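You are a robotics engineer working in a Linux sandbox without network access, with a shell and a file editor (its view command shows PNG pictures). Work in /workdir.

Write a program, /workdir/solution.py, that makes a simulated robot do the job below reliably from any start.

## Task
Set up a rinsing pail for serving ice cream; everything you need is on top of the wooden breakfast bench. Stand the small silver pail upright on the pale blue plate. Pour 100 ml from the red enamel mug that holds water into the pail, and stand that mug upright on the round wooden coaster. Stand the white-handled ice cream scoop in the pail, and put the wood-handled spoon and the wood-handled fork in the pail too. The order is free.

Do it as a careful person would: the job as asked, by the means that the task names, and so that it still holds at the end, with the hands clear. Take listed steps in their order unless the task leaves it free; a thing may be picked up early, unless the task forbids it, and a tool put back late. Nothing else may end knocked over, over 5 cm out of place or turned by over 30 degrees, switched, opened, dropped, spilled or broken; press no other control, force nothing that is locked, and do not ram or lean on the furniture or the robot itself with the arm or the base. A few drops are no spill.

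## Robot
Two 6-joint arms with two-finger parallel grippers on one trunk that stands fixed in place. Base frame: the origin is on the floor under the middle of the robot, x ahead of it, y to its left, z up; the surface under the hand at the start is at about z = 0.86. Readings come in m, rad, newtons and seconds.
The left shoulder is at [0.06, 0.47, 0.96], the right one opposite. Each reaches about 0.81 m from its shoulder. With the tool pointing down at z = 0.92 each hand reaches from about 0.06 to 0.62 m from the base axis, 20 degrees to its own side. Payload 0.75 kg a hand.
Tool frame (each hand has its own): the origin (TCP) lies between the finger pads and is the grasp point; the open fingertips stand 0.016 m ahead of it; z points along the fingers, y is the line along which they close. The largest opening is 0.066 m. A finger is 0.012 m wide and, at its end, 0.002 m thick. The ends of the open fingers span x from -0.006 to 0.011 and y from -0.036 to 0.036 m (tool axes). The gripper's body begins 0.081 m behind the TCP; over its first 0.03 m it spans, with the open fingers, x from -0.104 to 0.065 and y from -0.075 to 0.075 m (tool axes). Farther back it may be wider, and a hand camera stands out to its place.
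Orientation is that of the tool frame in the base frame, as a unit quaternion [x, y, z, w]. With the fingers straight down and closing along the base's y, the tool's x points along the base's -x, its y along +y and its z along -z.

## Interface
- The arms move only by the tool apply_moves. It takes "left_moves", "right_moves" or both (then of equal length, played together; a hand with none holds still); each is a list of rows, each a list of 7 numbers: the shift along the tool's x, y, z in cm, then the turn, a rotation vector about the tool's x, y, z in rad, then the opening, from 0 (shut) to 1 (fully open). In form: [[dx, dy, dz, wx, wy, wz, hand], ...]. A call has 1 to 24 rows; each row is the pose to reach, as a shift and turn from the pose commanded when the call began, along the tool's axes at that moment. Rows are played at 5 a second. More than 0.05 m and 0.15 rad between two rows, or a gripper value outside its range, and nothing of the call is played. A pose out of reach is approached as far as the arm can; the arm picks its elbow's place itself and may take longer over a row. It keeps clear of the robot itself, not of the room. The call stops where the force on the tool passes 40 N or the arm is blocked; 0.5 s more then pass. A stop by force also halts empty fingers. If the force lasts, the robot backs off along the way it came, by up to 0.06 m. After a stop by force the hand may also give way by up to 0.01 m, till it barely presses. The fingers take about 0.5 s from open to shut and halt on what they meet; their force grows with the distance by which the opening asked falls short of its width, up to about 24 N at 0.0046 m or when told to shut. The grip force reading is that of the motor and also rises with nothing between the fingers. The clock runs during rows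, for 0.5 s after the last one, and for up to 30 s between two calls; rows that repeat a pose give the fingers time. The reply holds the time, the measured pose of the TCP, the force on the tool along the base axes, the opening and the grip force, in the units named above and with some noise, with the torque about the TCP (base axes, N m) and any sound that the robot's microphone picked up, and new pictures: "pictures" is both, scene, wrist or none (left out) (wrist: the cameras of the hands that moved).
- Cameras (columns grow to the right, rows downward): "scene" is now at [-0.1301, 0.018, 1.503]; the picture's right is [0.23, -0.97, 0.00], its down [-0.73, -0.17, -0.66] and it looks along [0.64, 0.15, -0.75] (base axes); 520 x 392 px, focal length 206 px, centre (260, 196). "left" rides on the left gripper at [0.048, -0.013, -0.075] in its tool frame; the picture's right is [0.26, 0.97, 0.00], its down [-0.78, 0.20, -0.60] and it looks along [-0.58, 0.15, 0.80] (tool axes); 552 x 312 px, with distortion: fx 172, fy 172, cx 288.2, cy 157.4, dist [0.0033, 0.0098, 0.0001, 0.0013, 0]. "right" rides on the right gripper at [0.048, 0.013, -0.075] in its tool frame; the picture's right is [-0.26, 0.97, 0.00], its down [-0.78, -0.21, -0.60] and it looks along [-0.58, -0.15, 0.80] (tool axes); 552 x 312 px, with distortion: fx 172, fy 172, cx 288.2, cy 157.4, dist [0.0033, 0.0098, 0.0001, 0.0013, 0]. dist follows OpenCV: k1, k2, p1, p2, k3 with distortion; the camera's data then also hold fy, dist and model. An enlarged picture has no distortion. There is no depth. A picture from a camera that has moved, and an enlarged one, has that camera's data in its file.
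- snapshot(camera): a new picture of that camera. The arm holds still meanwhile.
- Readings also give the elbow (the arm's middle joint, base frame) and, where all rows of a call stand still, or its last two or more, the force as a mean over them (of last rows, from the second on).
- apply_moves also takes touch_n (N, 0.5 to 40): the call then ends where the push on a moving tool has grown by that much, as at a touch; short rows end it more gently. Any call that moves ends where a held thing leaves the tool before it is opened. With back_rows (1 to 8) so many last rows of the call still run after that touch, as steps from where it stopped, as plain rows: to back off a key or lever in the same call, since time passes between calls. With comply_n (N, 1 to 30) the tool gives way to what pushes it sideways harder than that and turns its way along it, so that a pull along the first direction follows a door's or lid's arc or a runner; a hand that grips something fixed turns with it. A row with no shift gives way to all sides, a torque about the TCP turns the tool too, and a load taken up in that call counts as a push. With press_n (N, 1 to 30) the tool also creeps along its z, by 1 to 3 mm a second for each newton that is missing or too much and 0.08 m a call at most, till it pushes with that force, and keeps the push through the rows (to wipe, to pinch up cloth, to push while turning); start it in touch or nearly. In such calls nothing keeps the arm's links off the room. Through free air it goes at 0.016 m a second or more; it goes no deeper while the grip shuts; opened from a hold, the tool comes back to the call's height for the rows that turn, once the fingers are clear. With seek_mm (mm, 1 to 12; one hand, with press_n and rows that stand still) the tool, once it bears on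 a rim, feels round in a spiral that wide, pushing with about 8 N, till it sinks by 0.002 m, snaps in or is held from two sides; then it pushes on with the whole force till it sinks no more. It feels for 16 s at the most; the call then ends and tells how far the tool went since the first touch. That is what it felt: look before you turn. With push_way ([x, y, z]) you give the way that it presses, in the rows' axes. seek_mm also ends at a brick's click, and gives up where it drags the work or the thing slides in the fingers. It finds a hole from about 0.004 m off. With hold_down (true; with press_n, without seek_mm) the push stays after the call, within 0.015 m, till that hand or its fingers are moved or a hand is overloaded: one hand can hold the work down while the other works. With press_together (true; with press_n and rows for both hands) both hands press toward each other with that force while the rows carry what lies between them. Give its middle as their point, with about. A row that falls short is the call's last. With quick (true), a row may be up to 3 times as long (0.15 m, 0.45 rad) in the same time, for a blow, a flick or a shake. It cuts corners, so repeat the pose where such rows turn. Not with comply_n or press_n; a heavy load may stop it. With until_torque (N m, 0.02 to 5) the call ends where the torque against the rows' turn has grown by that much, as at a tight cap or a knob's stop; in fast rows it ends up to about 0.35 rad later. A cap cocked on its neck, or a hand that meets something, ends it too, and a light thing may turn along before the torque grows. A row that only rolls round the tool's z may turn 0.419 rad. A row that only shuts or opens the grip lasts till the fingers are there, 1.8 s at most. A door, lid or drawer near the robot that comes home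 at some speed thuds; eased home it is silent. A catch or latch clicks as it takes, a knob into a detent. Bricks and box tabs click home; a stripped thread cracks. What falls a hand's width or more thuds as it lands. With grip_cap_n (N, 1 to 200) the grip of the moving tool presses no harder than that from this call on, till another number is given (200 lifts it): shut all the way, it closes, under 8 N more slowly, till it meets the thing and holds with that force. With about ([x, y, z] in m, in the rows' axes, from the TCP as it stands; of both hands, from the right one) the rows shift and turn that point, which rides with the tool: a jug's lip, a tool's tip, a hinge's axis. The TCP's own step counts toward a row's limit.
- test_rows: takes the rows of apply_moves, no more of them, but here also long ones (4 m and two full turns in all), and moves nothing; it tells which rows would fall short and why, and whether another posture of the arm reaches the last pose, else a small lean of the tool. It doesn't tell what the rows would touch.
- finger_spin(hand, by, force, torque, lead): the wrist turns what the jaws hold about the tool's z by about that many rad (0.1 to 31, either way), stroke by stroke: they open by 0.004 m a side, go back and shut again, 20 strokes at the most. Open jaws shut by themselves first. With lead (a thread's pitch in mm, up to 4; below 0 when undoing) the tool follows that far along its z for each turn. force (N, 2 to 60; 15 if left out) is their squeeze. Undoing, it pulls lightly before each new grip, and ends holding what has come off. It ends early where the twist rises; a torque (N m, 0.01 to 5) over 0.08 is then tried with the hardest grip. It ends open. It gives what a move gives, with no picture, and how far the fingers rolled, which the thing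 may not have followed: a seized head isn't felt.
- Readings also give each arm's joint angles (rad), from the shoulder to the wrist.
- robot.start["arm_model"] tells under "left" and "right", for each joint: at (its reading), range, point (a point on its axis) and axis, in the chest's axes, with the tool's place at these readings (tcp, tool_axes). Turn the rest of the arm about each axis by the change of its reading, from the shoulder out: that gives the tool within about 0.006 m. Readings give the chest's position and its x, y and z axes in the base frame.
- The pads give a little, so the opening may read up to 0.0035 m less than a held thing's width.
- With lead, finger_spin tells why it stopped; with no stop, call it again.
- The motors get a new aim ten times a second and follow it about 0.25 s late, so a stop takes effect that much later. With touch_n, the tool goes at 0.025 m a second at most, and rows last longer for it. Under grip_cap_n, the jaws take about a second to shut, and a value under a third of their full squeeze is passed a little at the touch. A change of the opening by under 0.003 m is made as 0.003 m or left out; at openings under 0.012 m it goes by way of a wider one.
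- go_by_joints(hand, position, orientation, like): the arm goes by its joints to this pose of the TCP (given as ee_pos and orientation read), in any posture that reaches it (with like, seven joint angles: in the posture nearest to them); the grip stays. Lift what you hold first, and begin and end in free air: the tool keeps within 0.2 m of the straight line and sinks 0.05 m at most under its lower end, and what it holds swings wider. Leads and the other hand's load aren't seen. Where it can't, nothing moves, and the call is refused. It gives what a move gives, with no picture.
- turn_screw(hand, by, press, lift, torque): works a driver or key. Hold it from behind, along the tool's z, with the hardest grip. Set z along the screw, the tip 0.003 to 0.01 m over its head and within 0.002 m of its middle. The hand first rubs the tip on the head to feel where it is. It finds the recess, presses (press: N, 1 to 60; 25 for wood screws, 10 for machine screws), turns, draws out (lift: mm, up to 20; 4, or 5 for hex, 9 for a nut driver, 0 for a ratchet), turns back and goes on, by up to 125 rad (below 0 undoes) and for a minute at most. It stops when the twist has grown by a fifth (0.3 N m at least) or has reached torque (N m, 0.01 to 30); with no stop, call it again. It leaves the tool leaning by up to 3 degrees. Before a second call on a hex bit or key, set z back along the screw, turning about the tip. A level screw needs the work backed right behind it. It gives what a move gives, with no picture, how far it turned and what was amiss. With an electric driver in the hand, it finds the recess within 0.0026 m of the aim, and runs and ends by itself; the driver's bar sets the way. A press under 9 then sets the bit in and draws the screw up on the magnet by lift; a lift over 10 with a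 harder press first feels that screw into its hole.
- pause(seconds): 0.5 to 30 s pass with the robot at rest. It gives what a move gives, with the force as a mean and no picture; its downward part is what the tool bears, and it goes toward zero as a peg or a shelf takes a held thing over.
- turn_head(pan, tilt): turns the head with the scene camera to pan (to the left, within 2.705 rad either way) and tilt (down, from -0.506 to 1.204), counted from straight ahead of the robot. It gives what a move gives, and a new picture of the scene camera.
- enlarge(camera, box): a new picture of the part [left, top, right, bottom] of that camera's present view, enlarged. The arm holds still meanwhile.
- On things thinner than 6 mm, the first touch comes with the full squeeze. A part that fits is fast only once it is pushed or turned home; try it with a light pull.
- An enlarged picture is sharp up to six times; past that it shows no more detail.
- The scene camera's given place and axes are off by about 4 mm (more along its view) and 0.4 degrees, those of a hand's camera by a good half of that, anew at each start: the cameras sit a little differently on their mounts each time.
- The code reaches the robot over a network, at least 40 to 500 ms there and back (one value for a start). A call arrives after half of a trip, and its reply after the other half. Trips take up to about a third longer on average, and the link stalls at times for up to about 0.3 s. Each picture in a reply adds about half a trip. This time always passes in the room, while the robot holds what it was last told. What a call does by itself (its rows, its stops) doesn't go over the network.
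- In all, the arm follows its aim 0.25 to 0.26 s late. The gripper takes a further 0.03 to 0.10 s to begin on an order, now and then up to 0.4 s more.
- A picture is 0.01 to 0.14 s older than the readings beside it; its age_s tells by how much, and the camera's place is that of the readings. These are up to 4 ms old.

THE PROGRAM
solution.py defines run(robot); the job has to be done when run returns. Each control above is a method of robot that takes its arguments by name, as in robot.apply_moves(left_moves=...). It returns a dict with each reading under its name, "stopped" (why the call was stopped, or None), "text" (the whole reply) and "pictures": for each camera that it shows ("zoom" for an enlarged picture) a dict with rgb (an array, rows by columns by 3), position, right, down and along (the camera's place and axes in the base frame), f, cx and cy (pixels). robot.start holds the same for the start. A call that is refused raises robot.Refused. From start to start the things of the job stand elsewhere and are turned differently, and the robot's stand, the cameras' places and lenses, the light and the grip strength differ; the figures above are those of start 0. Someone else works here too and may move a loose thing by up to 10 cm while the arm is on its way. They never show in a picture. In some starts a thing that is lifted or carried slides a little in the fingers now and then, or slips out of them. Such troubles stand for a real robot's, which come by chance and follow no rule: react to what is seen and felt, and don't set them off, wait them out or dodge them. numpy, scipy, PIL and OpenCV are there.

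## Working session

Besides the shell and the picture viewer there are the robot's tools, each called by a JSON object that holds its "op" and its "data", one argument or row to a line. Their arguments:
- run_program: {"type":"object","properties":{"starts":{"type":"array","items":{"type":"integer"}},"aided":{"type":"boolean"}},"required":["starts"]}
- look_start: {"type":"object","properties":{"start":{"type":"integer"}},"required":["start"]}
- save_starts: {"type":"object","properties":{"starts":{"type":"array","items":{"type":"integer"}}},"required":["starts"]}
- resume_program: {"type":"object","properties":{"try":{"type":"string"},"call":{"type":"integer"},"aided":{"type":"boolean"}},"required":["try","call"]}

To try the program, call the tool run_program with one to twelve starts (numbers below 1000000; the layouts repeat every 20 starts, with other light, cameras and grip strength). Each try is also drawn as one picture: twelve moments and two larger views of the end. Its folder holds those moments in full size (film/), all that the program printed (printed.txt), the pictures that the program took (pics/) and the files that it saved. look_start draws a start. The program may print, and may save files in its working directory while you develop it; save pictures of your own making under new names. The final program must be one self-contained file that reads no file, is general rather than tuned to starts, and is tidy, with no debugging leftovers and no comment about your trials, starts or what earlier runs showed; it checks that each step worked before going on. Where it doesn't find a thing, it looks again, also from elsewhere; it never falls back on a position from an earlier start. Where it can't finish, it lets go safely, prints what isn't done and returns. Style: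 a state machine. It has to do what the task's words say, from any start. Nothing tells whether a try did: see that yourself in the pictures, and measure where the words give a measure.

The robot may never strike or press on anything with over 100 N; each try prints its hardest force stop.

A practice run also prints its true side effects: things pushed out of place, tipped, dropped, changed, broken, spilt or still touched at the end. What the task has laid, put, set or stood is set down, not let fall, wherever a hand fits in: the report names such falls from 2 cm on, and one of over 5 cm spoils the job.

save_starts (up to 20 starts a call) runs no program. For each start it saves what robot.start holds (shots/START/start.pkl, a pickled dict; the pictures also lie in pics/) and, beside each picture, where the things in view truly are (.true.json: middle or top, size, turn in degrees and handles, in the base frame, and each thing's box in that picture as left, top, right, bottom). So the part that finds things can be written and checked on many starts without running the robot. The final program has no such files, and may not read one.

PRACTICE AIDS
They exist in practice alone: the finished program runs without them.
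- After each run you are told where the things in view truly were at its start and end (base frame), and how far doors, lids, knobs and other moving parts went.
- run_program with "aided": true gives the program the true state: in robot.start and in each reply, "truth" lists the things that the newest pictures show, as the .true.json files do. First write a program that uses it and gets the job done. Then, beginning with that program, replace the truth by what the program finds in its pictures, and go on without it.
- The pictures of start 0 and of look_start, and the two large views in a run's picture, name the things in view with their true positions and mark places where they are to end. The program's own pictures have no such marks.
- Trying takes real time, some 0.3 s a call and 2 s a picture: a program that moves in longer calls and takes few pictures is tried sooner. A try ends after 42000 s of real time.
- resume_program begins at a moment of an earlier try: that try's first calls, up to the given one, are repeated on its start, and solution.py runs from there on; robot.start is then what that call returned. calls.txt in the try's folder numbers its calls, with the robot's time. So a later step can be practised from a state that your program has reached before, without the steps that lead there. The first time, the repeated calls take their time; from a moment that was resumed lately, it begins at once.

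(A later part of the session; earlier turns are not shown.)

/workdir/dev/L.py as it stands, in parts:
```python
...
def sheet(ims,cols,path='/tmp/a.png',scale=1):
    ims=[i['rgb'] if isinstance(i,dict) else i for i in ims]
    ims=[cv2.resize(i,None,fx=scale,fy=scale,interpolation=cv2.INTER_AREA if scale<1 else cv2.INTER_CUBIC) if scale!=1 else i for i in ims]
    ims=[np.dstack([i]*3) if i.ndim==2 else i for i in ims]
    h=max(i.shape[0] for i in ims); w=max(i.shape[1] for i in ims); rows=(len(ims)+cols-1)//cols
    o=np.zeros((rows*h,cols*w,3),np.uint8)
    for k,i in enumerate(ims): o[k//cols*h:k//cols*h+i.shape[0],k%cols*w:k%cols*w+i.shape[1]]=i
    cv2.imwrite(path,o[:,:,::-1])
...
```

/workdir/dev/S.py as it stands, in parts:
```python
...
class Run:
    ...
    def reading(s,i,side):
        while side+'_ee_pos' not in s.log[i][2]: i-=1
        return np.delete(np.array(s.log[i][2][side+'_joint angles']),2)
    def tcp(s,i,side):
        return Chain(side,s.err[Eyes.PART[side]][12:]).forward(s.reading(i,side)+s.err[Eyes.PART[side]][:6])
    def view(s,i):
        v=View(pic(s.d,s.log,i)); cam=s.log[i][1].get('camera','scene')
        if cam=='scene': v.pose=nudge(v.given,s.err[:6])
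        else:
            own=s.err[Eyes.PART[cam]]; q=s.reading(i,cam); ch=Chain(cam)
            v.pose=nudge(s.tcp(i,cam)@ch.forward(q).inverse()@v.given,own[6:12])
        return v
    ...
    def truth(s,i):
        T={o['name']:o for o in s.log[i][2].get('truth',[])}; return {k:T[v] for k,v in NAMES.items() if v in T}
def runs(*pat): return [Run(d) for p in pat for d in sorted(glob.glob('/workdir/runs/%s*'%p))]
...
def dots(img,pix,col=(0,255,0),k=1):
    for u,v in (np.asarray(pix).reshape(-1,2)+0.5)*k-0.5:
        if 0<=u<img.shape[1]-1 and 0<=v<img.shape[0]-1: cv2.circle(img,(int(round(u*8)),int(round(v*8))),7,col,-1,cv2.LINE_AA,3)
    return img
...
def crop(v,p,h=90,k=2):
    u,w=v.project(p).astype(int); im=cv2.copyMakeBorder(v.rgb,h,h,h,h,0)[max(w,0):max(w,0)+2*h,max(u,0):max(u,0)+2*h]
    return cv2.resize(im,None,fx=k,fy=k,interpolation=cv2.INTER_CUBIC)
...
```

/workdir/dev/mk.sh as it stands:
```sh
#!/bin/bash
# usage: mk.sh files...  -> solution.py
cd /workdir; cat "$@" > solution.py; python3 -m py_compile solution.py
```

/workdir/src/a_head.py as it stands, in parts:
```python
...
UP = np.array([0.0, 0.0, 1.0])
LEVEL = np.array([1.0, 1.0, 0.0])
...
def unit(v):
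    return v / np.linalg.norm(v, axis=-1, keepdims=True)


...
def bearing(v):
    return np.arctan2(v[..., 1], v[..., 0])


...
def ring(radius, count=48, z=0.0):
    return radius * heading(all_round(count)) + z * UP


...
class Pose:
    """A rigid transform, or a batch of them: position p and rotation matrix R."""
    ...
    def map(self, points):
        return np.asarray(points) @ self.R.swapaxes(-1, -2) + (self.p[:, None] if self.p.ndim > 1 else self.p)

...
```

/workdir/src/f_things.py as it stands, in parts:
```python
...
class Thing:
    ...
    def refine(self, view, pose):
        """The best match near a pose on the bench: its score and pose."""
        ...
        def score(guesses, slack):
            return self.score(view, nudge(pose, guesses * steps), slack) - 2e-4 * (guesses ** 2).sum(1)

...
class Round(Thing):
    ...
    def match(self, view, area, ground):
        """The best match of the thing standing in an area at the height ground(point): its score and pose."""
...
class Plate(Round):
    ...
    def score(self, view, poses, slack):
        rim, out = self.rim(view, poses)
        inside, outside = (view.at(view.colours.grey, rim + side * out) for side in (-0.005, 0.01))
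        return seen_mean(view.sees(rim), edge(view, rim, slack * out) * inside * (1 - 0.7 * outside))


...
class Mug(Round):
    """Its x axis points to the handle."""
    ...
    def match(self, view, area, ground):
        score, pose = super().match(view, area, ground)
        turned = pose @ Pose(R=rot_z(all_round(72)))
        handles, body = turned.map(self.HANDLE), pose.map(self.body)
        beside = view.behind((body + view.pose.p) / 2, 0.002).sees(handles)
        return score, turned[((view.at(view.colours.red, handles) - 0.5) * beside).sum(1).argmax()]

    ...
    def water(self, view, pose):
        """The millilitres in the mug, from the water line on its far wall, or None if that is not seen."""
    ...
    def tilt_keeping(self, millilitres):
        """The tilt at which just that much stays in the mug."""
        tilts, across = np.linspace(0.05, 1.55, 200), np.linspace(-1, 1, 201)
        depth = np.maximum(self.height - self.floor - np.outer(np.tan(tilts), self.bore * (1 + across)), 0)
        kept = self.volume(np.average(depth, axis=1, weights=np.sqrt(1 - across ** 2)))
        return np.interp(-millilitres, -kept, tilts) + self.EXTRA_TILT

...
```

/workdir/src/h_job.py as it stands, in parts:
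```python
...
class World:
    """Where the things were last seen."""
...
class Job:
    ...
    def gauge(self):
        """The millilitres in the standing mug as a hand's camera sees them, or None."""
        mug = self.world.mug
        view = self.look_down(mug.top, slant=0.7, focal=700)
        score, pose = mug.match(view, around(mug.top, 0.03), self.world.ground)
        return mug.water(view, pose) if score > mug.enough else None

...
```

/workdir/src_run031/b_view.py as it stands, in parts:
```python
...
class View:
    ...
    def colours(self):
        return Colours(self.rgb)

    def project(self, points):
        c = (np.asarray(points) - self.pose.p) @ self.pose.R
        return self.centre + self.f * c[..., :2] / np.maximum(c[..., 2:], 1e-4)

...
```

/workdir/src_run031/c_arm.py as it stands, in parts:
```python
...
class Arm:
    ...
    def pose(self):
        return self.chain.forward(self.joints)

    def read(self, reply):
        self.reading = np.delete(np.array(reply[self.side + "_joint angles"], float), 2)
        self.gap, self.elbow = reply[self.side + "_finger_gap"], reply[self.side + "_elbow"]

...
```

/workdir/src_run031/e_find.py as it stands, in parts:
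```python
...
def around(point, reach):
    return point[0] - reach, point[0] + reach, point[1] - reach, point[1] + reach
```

```bash
cd /workdir && cat > dev/tilt2.py <<'E'
exec(open('/workdir/dev/S.py').read())
m=Mug()
for r in runs(*sys.argv[1:]):
    P=[i for i,e in enumerate(r.log) if e[0]=='pause' and e[1]['seconds']==2]
    g=[n[3] for n in r.notes if n[1]=='result' and n[2]=='gauge']; v=[n[5] for n in r.notes if n[1]=='verify']
    for k,i in enumerate(P):
        d=r.state_at(i)[2]; r.err=d['errors']; H=Pose(*d['hold']); T=r.tcp(i,'left')
        est=np.degrees(np.arccos((T@H).R[2,2])); tt=[r.truth(j).get('mug',{}).get('tilt') for j in range(i-2,i+2)]
        left=(v[0] if k==len(P)-1 else np.nan) if v else g[k]
        # direction of the low lip in the mug's frame
        low=np.degrees(bearing(-(T@H).R[2]))
        print(r.name,'fill %.0f est %.1f'%(d['filling'],est),tt,'left %.0f geo %.1f'%(left,np.degrees(m.tilt_keeping(left)-m.EXTRA_TILT)),'lip %.0f'%low, 'dt',[round(r.log[j][2]['time_s']-r.log[j-1][2]['time_s'],1) for j in (i-1,i,i+1)])
E
python3 dev/tilt2.py 029 030 031 032
```

```text
029_start1100 fill 140 est 70.0 [38, 70, 70, 0] left 44 geo 67.3 lip -109 dt [2.7, 2.7, 4.3]
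029_start1101 fill 146 est 68.0 [37, 67, 67, 1] left 51 geo 64.9 lip -94 dt [2.7, 2.6, 4.1]
029_start1102 fill 137 est 71.4 [40, 71, 71, 1] left 38 geo 69.3 lip 89 dt [2.6, 2.7, 4.3]
029_start1103 fill 147 est 67.8 [36, 67, 67, 0] left 51 geo 65.1 lip 91 dt [2.7, 2.7, 4.1]
029_start1104 fill 139 est 70.4 [39, 70, 71, 1] left 40 geo 68.6 lip -89 dt [2.7, 2.8, 4.3]
029_start1105 fill 144 est 68.7 [37, 68, 67, 1] left 49 geo 65.5 lip -90 dt [2.6, 2.6, 4.2]
029_start1106 fill 147 est 67.4 [35, 66, 66, 1] left 55 geo 63.9 lip -109 dt [2.7, 2.8, 4.1]
029_start1107 fill 136 est 71.7 [39, 71, 71, 3] left 15 geo 78.7 lip -110 dt [2.7, 2.8, 4.3]
030_start1100 fill 140 est 70.2 [38, 69, 69, 1] left 45 geo 66.9 lip -108 dt [2.7, 2.7, 4.4]
030_start1101 fill 146 est 68.2 [37, 68, 68, 1] left 52 geo 64.8 lip -93 dt [2.6, 2.7, 4.1]
030_start1106 fill 147 est 67.5 [35, 65, 65, 3] left nan geo nan lip -111 dt [2.7, 2.8, 4.1]
030_start1106 fill 147 est 73.4 [51, 71, 71, 3] left 40 geo 68.6 lip -110 dt [2.2, 2.7, 4.6]
030_start1109 fill 134 est 72.3 [41, 72, 72, 1] left 34 geo 70.6 lip 90 dt [3.1, 2.9, 4.5]
030_start1116 fill 151 est 66.8 [36, 66, 66, 0] left 55 geo 63.8 lip 110 dt [2.6, 2.6, 4.0]
030_start1118 fill 144 est 68.8 [38, 69, 69, 1] left 46 geo 66.5 lip 91 dt [2.9, 2.7, 4.3]
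031_start1100 fill 140 est 70.1 [39, 70, 70, 0] left 44 geo 67.3 lip -111 dt [2.8, 2.8, 4.3]
031_start1116 fill 151 est 66.7 [36, 66, 66, 0] left 55 geo 63.7 lip 110 dt [2.5, 2.6, 4.0]
031_start1121 fill 128 est 74.4 [40, 72, 72, 2] left nan geo nan lip -109 dt [3.1, 2.9, 4.7]
031_start1121 fill 128 est 81.3 [57, 79, 79, 2] left 11 geo 80.7 lip -109 dt [2.5, 2.9, 4.9]
031_start1122 fill 137 est 71.3 [40, 71, 71, 1] left 38 geo 69.3 lip 90 dt [2.6, 2.6, 4.2]
031_start1123 fill 140 est 70.1 [38, 70, 70, 0] left 46 geo 66.8 lip 91 dt [2.5, 2.6, 4.2]
031_start1124 fill 142 est 69.3 [38, 69, 69, 1] left 44 geo 67.4 lip -91 dt [2.6, 2.6, 4.1]
031_start1125 fill 136 est 71.2 [40, 71, 71, 1] left 41 geo 68.5 lip -89 dt [2.8, 2.9, 4.4]
031_start1127 fill 142 est 69.3 [39, 69, 69, 1] left 44 geo 67.3 lip 90 dt [2.6, 2.5, 4.2]
031_start1130 fill 130 est 74.2 [40, 73, 73, 1] left 33 geo 71.3 lip -109 dt [2.9, 2.7, 4.4]
031_start1137 fill 140 est 69.8 [37, 68, 68, 1] left 46 geo 66.5 lip -109 dt [2.8, 2.6, 4.4]
032_start67 fill 132 est 70.3 [40, 69, 69, 1] left 35 geo 70.3 lip 92 dt [2.9, 2.8, 4.5]
032_start77 fill 136 est 68.6 [40, 69, 69, 0] left 50 geo 65.3 lip -89 dt [2.9, 2.9, 4.5]
032_start77 fill 136 est 73.4 [60, 72, 72, 1] left 36 geo 70.2 lip -109 dt [2.1, 2.9, 4.8]
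```

```bash
cd /workdir && cat > dev/g68.py <<'E'
exec(open('/workdir/dev/S.py').read())
m=Mug()
for r in runs(*sys.argv[1:]):
    P=[i for i,e in enumerate(r.log) if e[0]=='pause' and e[1]['seconds']==2]
    g=[n[3] for n in r.notes if n[1]=='result' and n[2]=='gauge']; vf=[n for n in r.notes if n[1]=='verify']
    st=r.states()[-1]; r.err=st[2]['errors']; p0=Pose(*st[2]['poses']['mug']); out=[]
    for k,S in enumerate(r.surveys()):
        if S[0]>P[-1]:
            v=r.sv(k); p=m.refine(v,p0)[1]; out.append(m.water(v,p))
    i=[i for i in r.pics() if r.kind(i)[1]==700][-1]; hv=r.view(i); top=p0.p+.075*UP
    sl=np.degrees(np.arccos(unit(hv.pose.p-top)[2])); ss=np.degrees(np.arccos(unit(v.pose.p-top)[2]))
    print(r.name,'true tilt',r.truth(P[-1]).get('mug',{}).get('tilt'),'hand %.0f slant %.0f'%(vf[0][5] if vf else g[-1],sl),'scene slant %.0f'%ss,[o and round(o) for o in out], r.reading(i,'left').round(2))
E
export OMP_NUM_THREADS=1 OPENBLAS_NUM_THREADS=1; python3 dev/g68.py 032 031
```

```text
032_start67 true tilt 69 hand 35 slant 41 scene slant 51 [None, None, None, None, None] [-0.94 -0.87  2.07  0.39  1.65 -1.06]
032_start77 true tilt 72 hand 36 slant 40 scene slant 53 [None, None, None, None, None] [-1.05 -0.62  2.13  0.74  1.53  0.1 ]
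031_start1100 true tilt 70 hand 44 slant 40 scene slant 53 [None, None, None, None] [-0.78 -0.76  2.21  0.72  1.38  0.4 ]
031_start1116 true tilt 66 hand 55 slant 40 scene slant 51 [61, 61, 61, 61, 61] [-0.79 -0.85  2.25  0.71  1.49  0.42]
031_start1121 true tilt 79 hand 11 slant 40 scene slant 52 [None, None, None, None] [-0.65 -0.84  2.24  0.58  1.42  0.55]
031_start1122 true tilt 71 hand 38 slant 40 scene slant 55 [None, None, None, None, None] [-1.22 -0.42  1.91  0.57  1.67 -0.48]
031_start1123 true tilt 70 hand 46 slant 40 scene slant 53 [None, None, None, None] [-0.81 -0.68  2.17  0.73  1.37  0.32]
031_start1124 true tilt 69 hand 44 slant 40 scene slant 55 [None, None, None, None] [-1.13 -0.46  1.88  0.52  1.64 -0.82]
031_start1125 true tilt 71 hand 41 slant 40 scene slant 55 [None, None, None, None] [-1.04 -0.52  2.07  0.71  1.51  0.12]
031_start1127 true tilt 69 hand 44 slant 40 scene slant 51 [None, None, None, None, None] [-0.66 -0.99  2.13  0.21  1.53 -1.3 ]
031_start1130 true tilt 73 hand 33 slant 40 scene slant 52 [None, None, None, None, None, None] [-1.02 -0.79  2.21  0.69  1.59  0.22]
031_start1137 true tilt 68 hand 46 slant 40 scene slant 54 [None, None, None, None] [-1.07 -0.62  2.13  0.74  1.53  0.1 ]
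```

```bash
cd /workdir && cat > dev/g69.py <<'E'
exec(open('/workdir/dev/S.py').read())
ims=[]
for r in runs(*sys.argv[1:]):
    m=Mug()
    for st in r.states('gauge')[:1]:
        r.err=st[2]['errors']; i=[i for i in r.pics() if i>st[0] and r.kind(i)[1]==700][0]; v=r.mview(i)
        w=World()
        for t in w.things: t.pose=Pose(*st[2]['poses'][t.name])
        s,p=m.match(v,around(w.mug.top,.03),w.ground); print(r.name,s,p.p,w.mug.pose.p)
        v.rgb=(255*(v.rgb/255.)**.6).astype(np.uint8); c=copy.copy(v); c.rgb=v.rgb.copy()
        for z in (0,.075): dots(c.rgb,v.project(p.map(ring(.036,24,z))))
        ims.append(crop(c,p.p+.04*UP,150,1.6))
    P=[i for i,e in enumerate(r.log) if e[0]=='pause' and e[1]['seconds']==2][0]
    k=[k for k,S in enumerate(r.surveys()) if S[0]>P][0]; v=r.sv(k);v.rgb=(255*(v.rgb/255.)**.6).astype(np.uint8); ims.append(crop(v,w.pail.top,120,2))
sheet(ims,4,scale=.8)
E
python3 dev/g69.py 032; python3 - <<'E'
exec(open('/workdir/dev/S.py').read())
for r in runs('032','031_start1124'):
    P=[i for i,e in enumerate(r.log) if e[0]=='pause' and e[1]['seconds']==2][0]
    for i in range(P-6,P+3): print(r.name,i,r.log[i][0],round(r.log[i][2].get('time_s',0),1),r.reading(i,'left').round(3),r.log[i][2].get('left_finger_gap'),{k:r.truth(i).get('mug',{}).get(k) for k in('centre','tilt','yaw')})
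E
```

```text
032_start67 0.7486893724910619 [0.3184 0.5392 0.869 ] [0.3165 0.5408 0.869 ]
032_start77 0.9230703777254541 [0.4136 0.5414 0.869 ] [0.4132 0.5419 0.869 ]
032_start67 99 apply_moves 193.9 [0.972 0.002 1.517 0.03  1.607 0.738] 0.004 {'centre': [0.291, 0.197, 1.044], 'tilt': 0, 'yaw': -14.0}
032_start67 100 apply_moves 195.3 [0.972 0.007 1.508 0.026 1.606 0.742] 0.004 {'centre': [0.293, 0.195, 1.045], 'tilt': 1, 'yaw': -14.0}
032_start67 101 apply_moves 196.8 [0.969 0.007 1.52  0.031 1.597 0.74 ] 0.004 {'centre': [0.292, 0.196, 1.041], 'tilt': 0, 'yaw': -14.0}
032_start67 102 enlarge 0 [0.969 0.007 1.52  0.031 1.597 0.74 ] None {'centre': [0.292, 0.196, 1.041], 'tilt': 0, 'yaw': -14.0}
032_start67 103 apply_moves 201.2 [0.609 0.049 1.677 0.733 1.206 0.192] 0.004 {'centre': [0.351, 0.128, 1.011], 'tilt': 40, 'yaw': -15.0}
032_start67 104 apply_moves 204.1 [ 0.387  0.07   1.957  1.34   1.293 -0.38 ] 0.0036 {'centre': [0.35, 0.129, 1.011], 'tilt': 69, 'yaw': -15.0}
032_start67 105 pause 206.9 [ 0.387  0.072  1.958  1.346  1.297 -0.386] 0.0036 {'centre': [0.349, 0.129, 1.011], 'tilt': 69, 'yaw': -15.0}
032_start67 106 apply_moves 211.4 [0.972 0.002 1.515 0.026 1.607 0.745] 0.0036 {'centre': [0.292, 0.197, 1.045], 'tilt': 1, 'yaw': -15.0}
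032_start67 107 apply_moves 212.8 [0.972 0.    1.515 0.026 1.613 0.745] 0.0036 {'centre': [0.291, 0.198, 1.046], 'tilt': 1, 'yaw': -15.0}
032_start77 97 apply_moves 200.8 [0.3   0.164 1.319 0.009 1.651 0.237] 0.0035 {'centre': [0.429, 0.382, 1.041], 'tilt': 1, 'yaw': -180.0}
032_start77 98 apply_moves 204.8 [ 0.817  0.035  1.487 -0.009  1.613  0.74 ] 0.0035 {'centre': [0.296, 0.236, 1.042], 'tilt': 1, 'yaw': 180.0}
032_start77 99 apply_moves 206.3 [ 0.815  0.038  1.489 -0.002  1.611  0.745] 0.0035 {'centre': [0.296, 0.235, 1.041], 'tilt': 1, 'yaw': 180.0}
032_start77 100 enlarge 0 [ 0.815  0.038  1.489 -0.002  1.611  0.745] None {'centre': [0.296, 0.235, 1.04], 'tilt': 1, 'yaw': 180.0}
032_start77 101 apply_moves 210.9 [0.489 0.033 1.698 0.66  1.131 0.209] 0.0035 {'centre': [0.365, 0.178, 1.01], 'tilt': 40, 'yaw': 180.0}
032_start77 102 apply_moves 213.8 [ 0.271  0.019  2.007  1.328  1.173 -0.433] 0.0035 {'centre': [0.363, 0.178, 1.01], 'tilt': 69, 'yaw': 179.0}
032_start77 103 pause 216.7 [ 0.269  0.021  2.007  1.33   1.176 -0.435] 0.0035 {'centre': [0.363, 0.178, 1.01], 'tilt': 69, 'yaw': 179.0}
032_start77 104 apply_moves 221.2 [ 0.813  0.038  1.487 -0.005  1.614  0.74 ] 0.0035 {'centre': [0.296, 0.236, 1.041], 'tilt': 0, 'yaw': 180.0}
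032_start77 105 apply_moves 222.8 [ 0.815  0.038  1.487 -0.005  1.62   0.74 ] 0.0035 {'centre': [0.295, 0.237, 1.041], 'tilt': 0, 'yaw': 180.0}
031_start1124 99 apply_moves 167.5 [ 0.082 -0.072  1.606  0.045  1.611 -1.094] 0.0035 {'centre': [0.369, 0.41, 1.043], 'tilt': 1, 'yaw': -70.0}
031_start1124 100 apply_moves 170.9 [ 0.621 -0.12   1.662  0.045  1.611 -0.609] 0.0035 {'centre': [0.289, 0.251, 1.042], 'tilt': 1, 'yaw': -73.0}
031_start1124 101 apply_moves 172.1 [ 0.621 -0.12   1.662  0.045  1.611 -0.614] 0.0035 {'centre': [0.289, 0.251, 1.042], 'tilt': 1, 'yaw': -73.0}
031_start1124 102 enlarge 0 [ 0.621 -0.12   1.662  0.045  1.611 -0.614] None {'centre': [0.289, 0.251, 1.042], 'tilt': 1, 'yaw': -73.0}
031_start1124 103 apply_moves 176.0 [ 1.009 -0.031  1.756 -0.621  1.292 -0.07 ] 0.0035 {'centre': [0.352, 0.187, 1.012], 'tilt': 38, 'yaw': -73.0}
031_start1124 104 apply_moves 178.6 [ 1.264  0.01   2.021 -1.208  1.407  0.487] 0.0035 {'centre': [0.352, 0.19, 1.011], 'tilt': 69, 'yaw': -74.0}
031_start1124 105 pause 181.2 [ 1.264  0.012  2.021 -1.211  1.408  0.489] 0.0035 {'centre': [0.353, 0.19, 1.011], 'tilt': 69, 'yaw': -74.0}
031_start1124 106 apply_moves 185.3 [ 0.627 -0.126  1.662  0.04   1.616 -0.604] 0.0035 {'centre': [0.287, 0.252, 1.044], 'tilt': 1, 'yaw': -73.0}
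031_start1124 107 pause 186.9 [ 0.627 -0.126  1.662  0.04   1.616 -0.604] 0.0035 {'centre': [0.287, 0.252, 1.044], 'tilt': 1, 'yaw': -73.0}
```

View /tmp/a.png

```text
The path /tmp/a.png does not exist. Please provide a valid path.
```

```bash
cd /workdir && python3 dev/g69.py 032
```

```text
032_start67 0.7486893724910619 [0.3184 0.5392 0.869 ] [0.3165 0.5408 0.869 ]
032_start77 0.9230703777254541 [0.4136 0.5414 0.869 ] [0.4132 0.5419 0.869 ]
```

View /tmp/a.png

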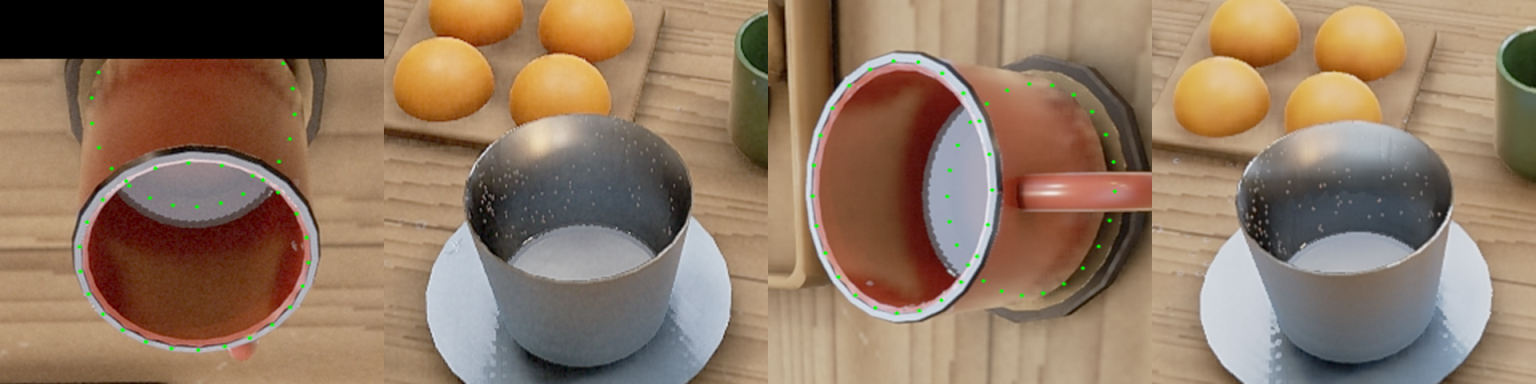

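```bash
cd /workdir; cat > dev/g70.py <<'E'
exec(open('/workdir/dev/S.py').read())
ims=[]
for r in runs(*sys.argv[1:]):
    m=Mug()
    for st in r.states('gauge')[:1]:
        r.err=st[2]['errors']; i=[i for i in r.pics() if i>st[0] and r.kind(i)[1]==700][0]; v=r.mview(i)
        w=World()
        for t in w.things: t.pose=Pose(*st[2]['poses'][t.name])
        s,p=m.match(v,around(w.mug.top,.03),w.ground)
        d=unit((v.pose.p-p.p)*LEVEL); T=np.arange(-.002,.0051,.0005); P=Pose(p.p+np.outer(T,d),p.R)
        print(T*1e3)
        for sl in(.0029,.002,.0014,.001): print(sl,m.score(v,P,sl).round(2))
        print([round(m.water(v,P[k])) for k in range(len(T))])
        c=copy.copy(v); ims.append(crop(c,p.p+.075*UP,110,2)); c.rgb=np.dstack([(255*v.colours.red).astype(np.uint8)]*3); ims.append(crop(c,p.p+.075*UP,110,2))
sheet(ims,4,scale=.85)
E
python3 dev/g70.py 032
```

```text
[-2.  -1.5 -1.  -0.5  0.   0.5  1.   1.5  2.   2.5  3.   3.5  4.   4.5  5. ]
0.0029 [0.75 0.8  0.84 0.89 0.91 0.92 0.91 0.86 0.81 0.74 0.7  0.66 0.63 0.6  0.54]
0.002 [0.69 0.73 0.79 0.83 0.86 0.89 0.9  0.85 0.79 0.75 0.7  0.65 0.6  0.58 0.52]
0.0014 [0.62 0.64 0.67 0.71 0.74 0.71 0.69 0.72 0.73 0.72 0.69 0.61 0.55 0.48 0.44]
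0.001 [0.52 0.5  0.51 0.48 0.46 0.5  0.54 0.57 0.59 0.56 0.53 0.54 0.46 0.36 0.36]
[26, 29, 31, 33, 35, 38, 40, 42, 44, 47, 49, 51, 53, 55, 58]
[-2.  -1.5 -1.  -0.5  0.   0.5  1.   1.5  2.   2.5  3.   3.5  4.   4.5  5. ]
0.0029 [0.94 0.96 0.96 0.95 0.95 0.94 0.92 0.92 0.9  0.85 0.78 0.69 0.58 0.49 0.42]
0.002 [0.88 0.91 0.96 0.97 0.97 0.94 0.91 0.88 0.86 0.82 0.76 0.68 0.58 0.5  0.43]
0.0014 [0.76 0.81 0.85 0.9  0.92 0.9  0.83 0.8  0.74 0.69 0.65 0.61 0.58 0.54 0.48]
0.001 [0.54 0.59 0.66 0.74 0.8  0.78 0.67 0.62 0.59 0.52 0.48 0.48 0.47 0.46 0.43]
[41, 43, 46, 48, 50, 52, 55, 57, 59, 61, 64, 66, 68, 70, 73]
```

View /tmp/a.png

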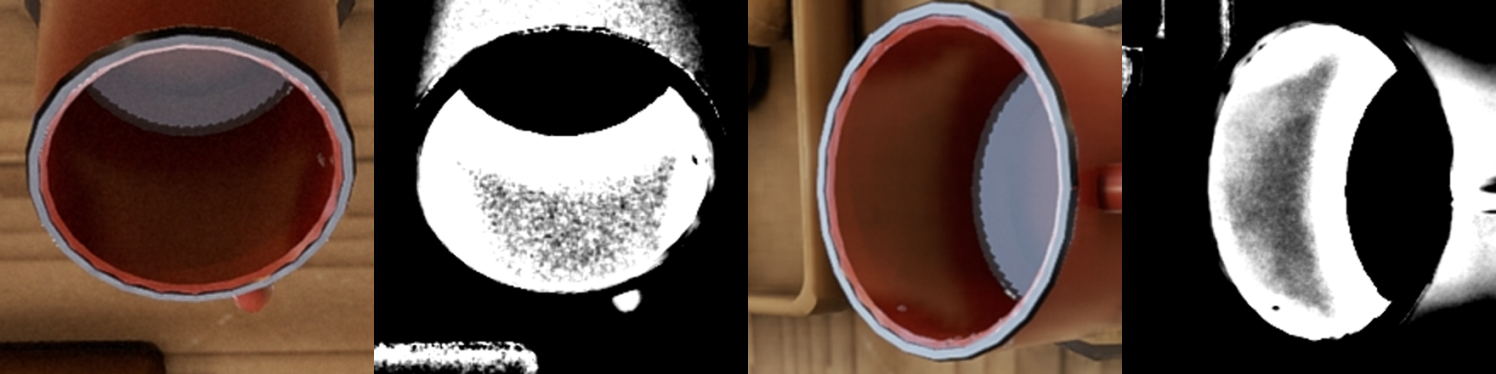

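```bash
cd /workdir; cat > dev/g71.py <<'E'
exec(open('/workdir/dev/S.py').read())
ims=[]; D=[]
for r in runs(*sys.argv[1:]):
    m=Mug(); st=r.states('measure')[-1]; r.err=st[2]['errors']; v=r.view(st[0]+1); s,p=m.refine(v,Pose(*st[2]['poses']['mug']))
    d=unit((v.pose.p-p.p)*LEVEL); T=np.arange(-.002,.0026,.0005); P=Pose(p.p+np.outer(T,d),p.R)
    print(r.name,'%.0f'%m.water(v,p),m.score(v,P,.0014).round(2),'%.1f ml/mm'%((m.water(v,P[6])-m.water(v,P[2]))/2))
    c=copy.copy(v); c.rgb=(255*(v.rgb/255.)**.7).astype(np.uint8); dots(c.rgb,v.project(p.map(ring(.036,24,.075)))); ims.append(crop(c,p.p+.075*UP,140,.9))
    r.err=r.states()[-1][2]['errors']; i=[i for i in r.pics() if r.kind(i)[1]==700][-1]; hv=r.mview(i)
    j=[i for i,e in enumerate(r.log) if e[0]=='pause' and e[1]['seconds']==2][-1]
    w=World()
    for t in w.things: t.pose=Pose(*r.states()[-1][2]['poses'][t.name])
    hp=m.match(hv,around(w.mug.top,.03),w.ground)[1]
    D.append((r.name,v,p,hv,hp,r.truth(j)['mug']['tilt']))
pickle.dump(D,open('/tmp/gauge.pkl','wb'))
sheet(ims[-12:],6)
E
export OMP_NUM_THREADS=1 OPENBLAS_NUM_THREADS=1; python3 dev/g71.py 029 030 031 032
```

```text
029_start1100 141 [0.83 0.87 0.9  0.95 0.97 0.95 0.88 0.81 0.71 0.66] 3.2 ml/mm
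029_start1101 147 [0.81 0.85 0.86 0.92 0.94 0.91 0.87 0.76 0.72 0.7 ] 3.2 ml/mm
029_start1102 138 [0.81 0.82 0.85 0.87 0.9  0.88 0.82 0.79 0.71 0.69] 3.2 ml/mm
029_start1103 148 [0.76 0.8  0.84 0.87 0.91 0.89 0.89 0.82 0.78 0.73] 3.2 ml/mm
029_start1104 139 [0.76 0.78 0.8  0.84 0.86 0.84 0.8  0.77 0.71 0.64] 3.1 ml/mm
029_start1105 146 [0.8  0.83 0.87 0.88 0.9  0.89 0.84 0.79 0.75 0.69] 3.1 ml/mm
029_start1106 148 [0.83 0.86 0.9  0.95 0.96 0.92 0.88 0.82 0.74 0.7 ] 3.3 ml/mm
029_start1107 137 [0.7  0.73 0.76 0.81 0.83 0.81 0.8  0.78 0.77 0.73] 3.3 ml/mm
030_start1100 141 [0.83 0.86 0.89 0.95 0.97 0.96 0.87 0.81 0.71 0.66] 3.2 ml/mm
030_start1101 147 [0.8  0.84 0.87 0.92 0.94 0.92 0.86 0.75 0.74 0.71] 3.2 ml/mm
030_start1106 148 [0.84 0.87 0.91 0.95 0.96 0.95 0.89 0.83 0.73 0.71] 3.3 ml/mm
030_start1109 134 [0.8  0.84 0.88 0.92 0.95 0.94 0.88 0.83 0.77 0.73] 3.3 ml/mm
030_start1116 151 [0.82 0.84 0.87 0.91 0.93 0.91 0.85 0.81 0.75 0.7 ] 3.2 ml/mm
030_start1118 145 [0.84 0.89 0.92 0.93 0.96 0.94 0.87 0.83 0.75 0.71] 3.1 ml/mm
031_start1100 141 [0.82 0.86 0.89 0.94 0.96 0.94 0.86 0.79 0.71 0.67] 3.2 ml/mm
031_start1116 151 [0.82 0.85 0.87 0.9  0.93 0.89 0.85 0.8  0.74 0.7 ] 3.2 ml/mm
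031_start1121 129 [0.8  0.84 0.87 0.91 0.94 0.92 0.87 0.79 0.71 0.67] 3.2 ml/mm
031_start1122 138 [0.84 0.88 0.9  0.93 0.96 0.93 0.85 0.81 0.72 0.71] 3.2 ml/mm
031_start1123 141 [0.82 0.86 0.89 0.91 0.93 0.91 0.83 0.77 0.7  0.68] 3.3 ml/mm
031_start1124 143 [0.65 0.69 0.73 0.77 0.79 0.77 0.72 0.7  0.62 0.55] 3.1 ml/mm
031_start1125 138 [0.82 0.86 0.86 0.91 0.94 0.91 0.83 0.77 0.67 0.63] 3.1 ml/mm
031_start1127 142 [0.79 0.81 0.84 0.88 0.91 0.9  0.83 0.8  0.75 0.66] 3.3 ml/mm
031_start1130 130 [0.82 0.84 0.88 0.92 0.94 0.93 0.87 0.8  0.7  0.67] 3.4 ml/mm
031_start1137 141 [0.83 0.85 0.86 0.92 0.94 0.91 0.84 0.77 0.7  0.68] 3.0 ml/mm
032_start67 132 [0.67 0.71 0.73 0.77 0.78 0.77 0.76 0.77 0.74 0.66] 3.3 ml/mm
032_start77 136 [0.83 0.85 0.87 0.92 0.94 0.91 0.84 0.78 0.72 0.67] 3.0 ml/mm
```

View /tmp/a.png

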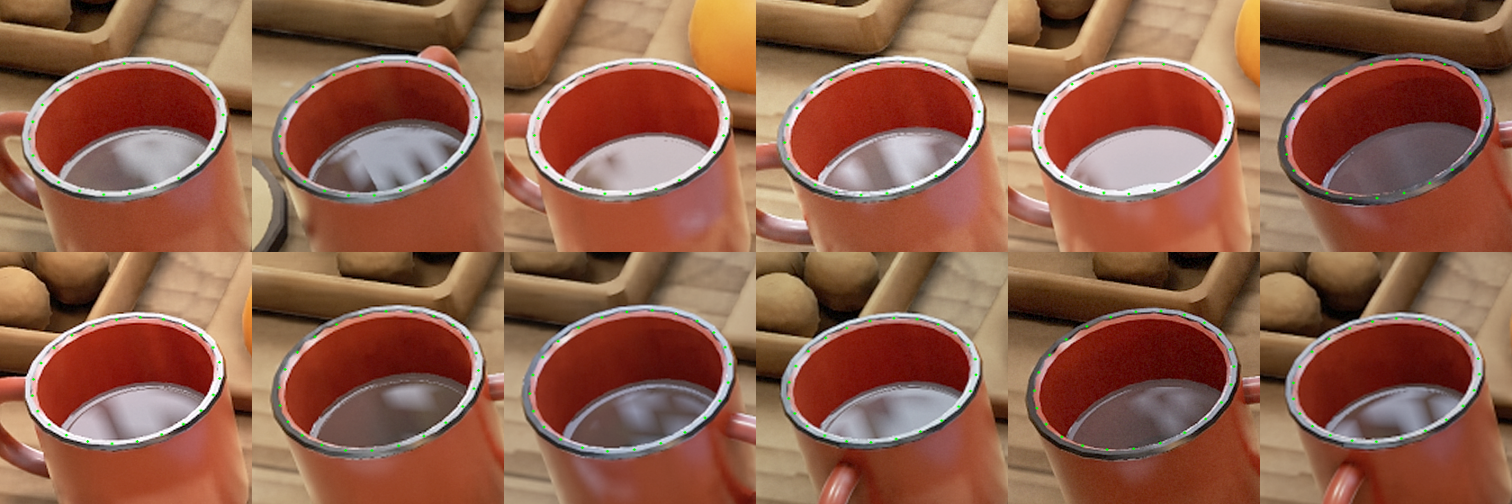

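```bash
cd /workdir; dev/mk.sh src/*.py exp/final_run.py; wc solution.py; awk 'length>120' solution.py; python3 -m pyflakes solution.py 2>&1 | head; python3 - <<'E'
import ast,re,collections
src=open('/workdir/solution.py').read()
words=collections.Counter(re.findall(r'[A-Za-z_]\w*',src))
t=ast.parse(src)
for n in ast.walk(t):
    names=[]
    if isinstance(n,(ast.FunctionDef,ast.ClassDef)): names=[n.name]
    elif isinstance(n,ast.Name) and isinstance(n.ctx,ast.Store): names=[n.id]
    elif isinstance(n,ast.Attribute) and isinstance(n.ctx,ast.Store): names=[n.attr]
    elif isinstance(n,ast.arg): names=[n.arg]
    for x in names:
        if words[x]<2: print('unused',x,n.lineno)
E
grep -n -i "open(\|pickle\|truth\|note(\|imwrite\|trial\|TODO\|debug" solution.py; grep -n "#" solution.py; tail -8 solution.py
```

```text
 1564  8686 75032 solution.py
python3.13: No module named pyflakes
unused __matmul__ 87
unused __getitem__ 90
25:# ---------------------------------------------------------------- geometry
124:    EASY_ELBOW = 1.1  # in a straighter arm, the joints' friction reads as a great force
161:# ---------------------------------------------------------------- pictures
266:# ---------------------------------------------------------------- moving
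414:# ---------------------------------------------------------------- looking and calibrating
585:# ---------------------------------------------------------------- matching shapes to pictures
662:# ---------------------------------------------------------------- the things of the job
788:    EXTRA_TILT = 0.052  # water clings to the lip, and the wrist trails its aim
968:# ---------------------------------------------------------------- planning
1101:    SEATS = {"scoop": (1.0, 0.9), "fork": (5.2, 0.9)}  # side and skew that leave room for those that follow
1178:# ---------------------------------------------------------------- the job
1252:        self.filling = self.content = self.surplus = None  # ml in the mug: at first, now, and to stay in it
1264:    # States
1456:    # Checks and motions that the states share
            else:
                thing.pose = release @ self.errand.hold
            raise
        thing.pose = release @ self.errand.hold


def run(robot):
    Job(robot).run()
```

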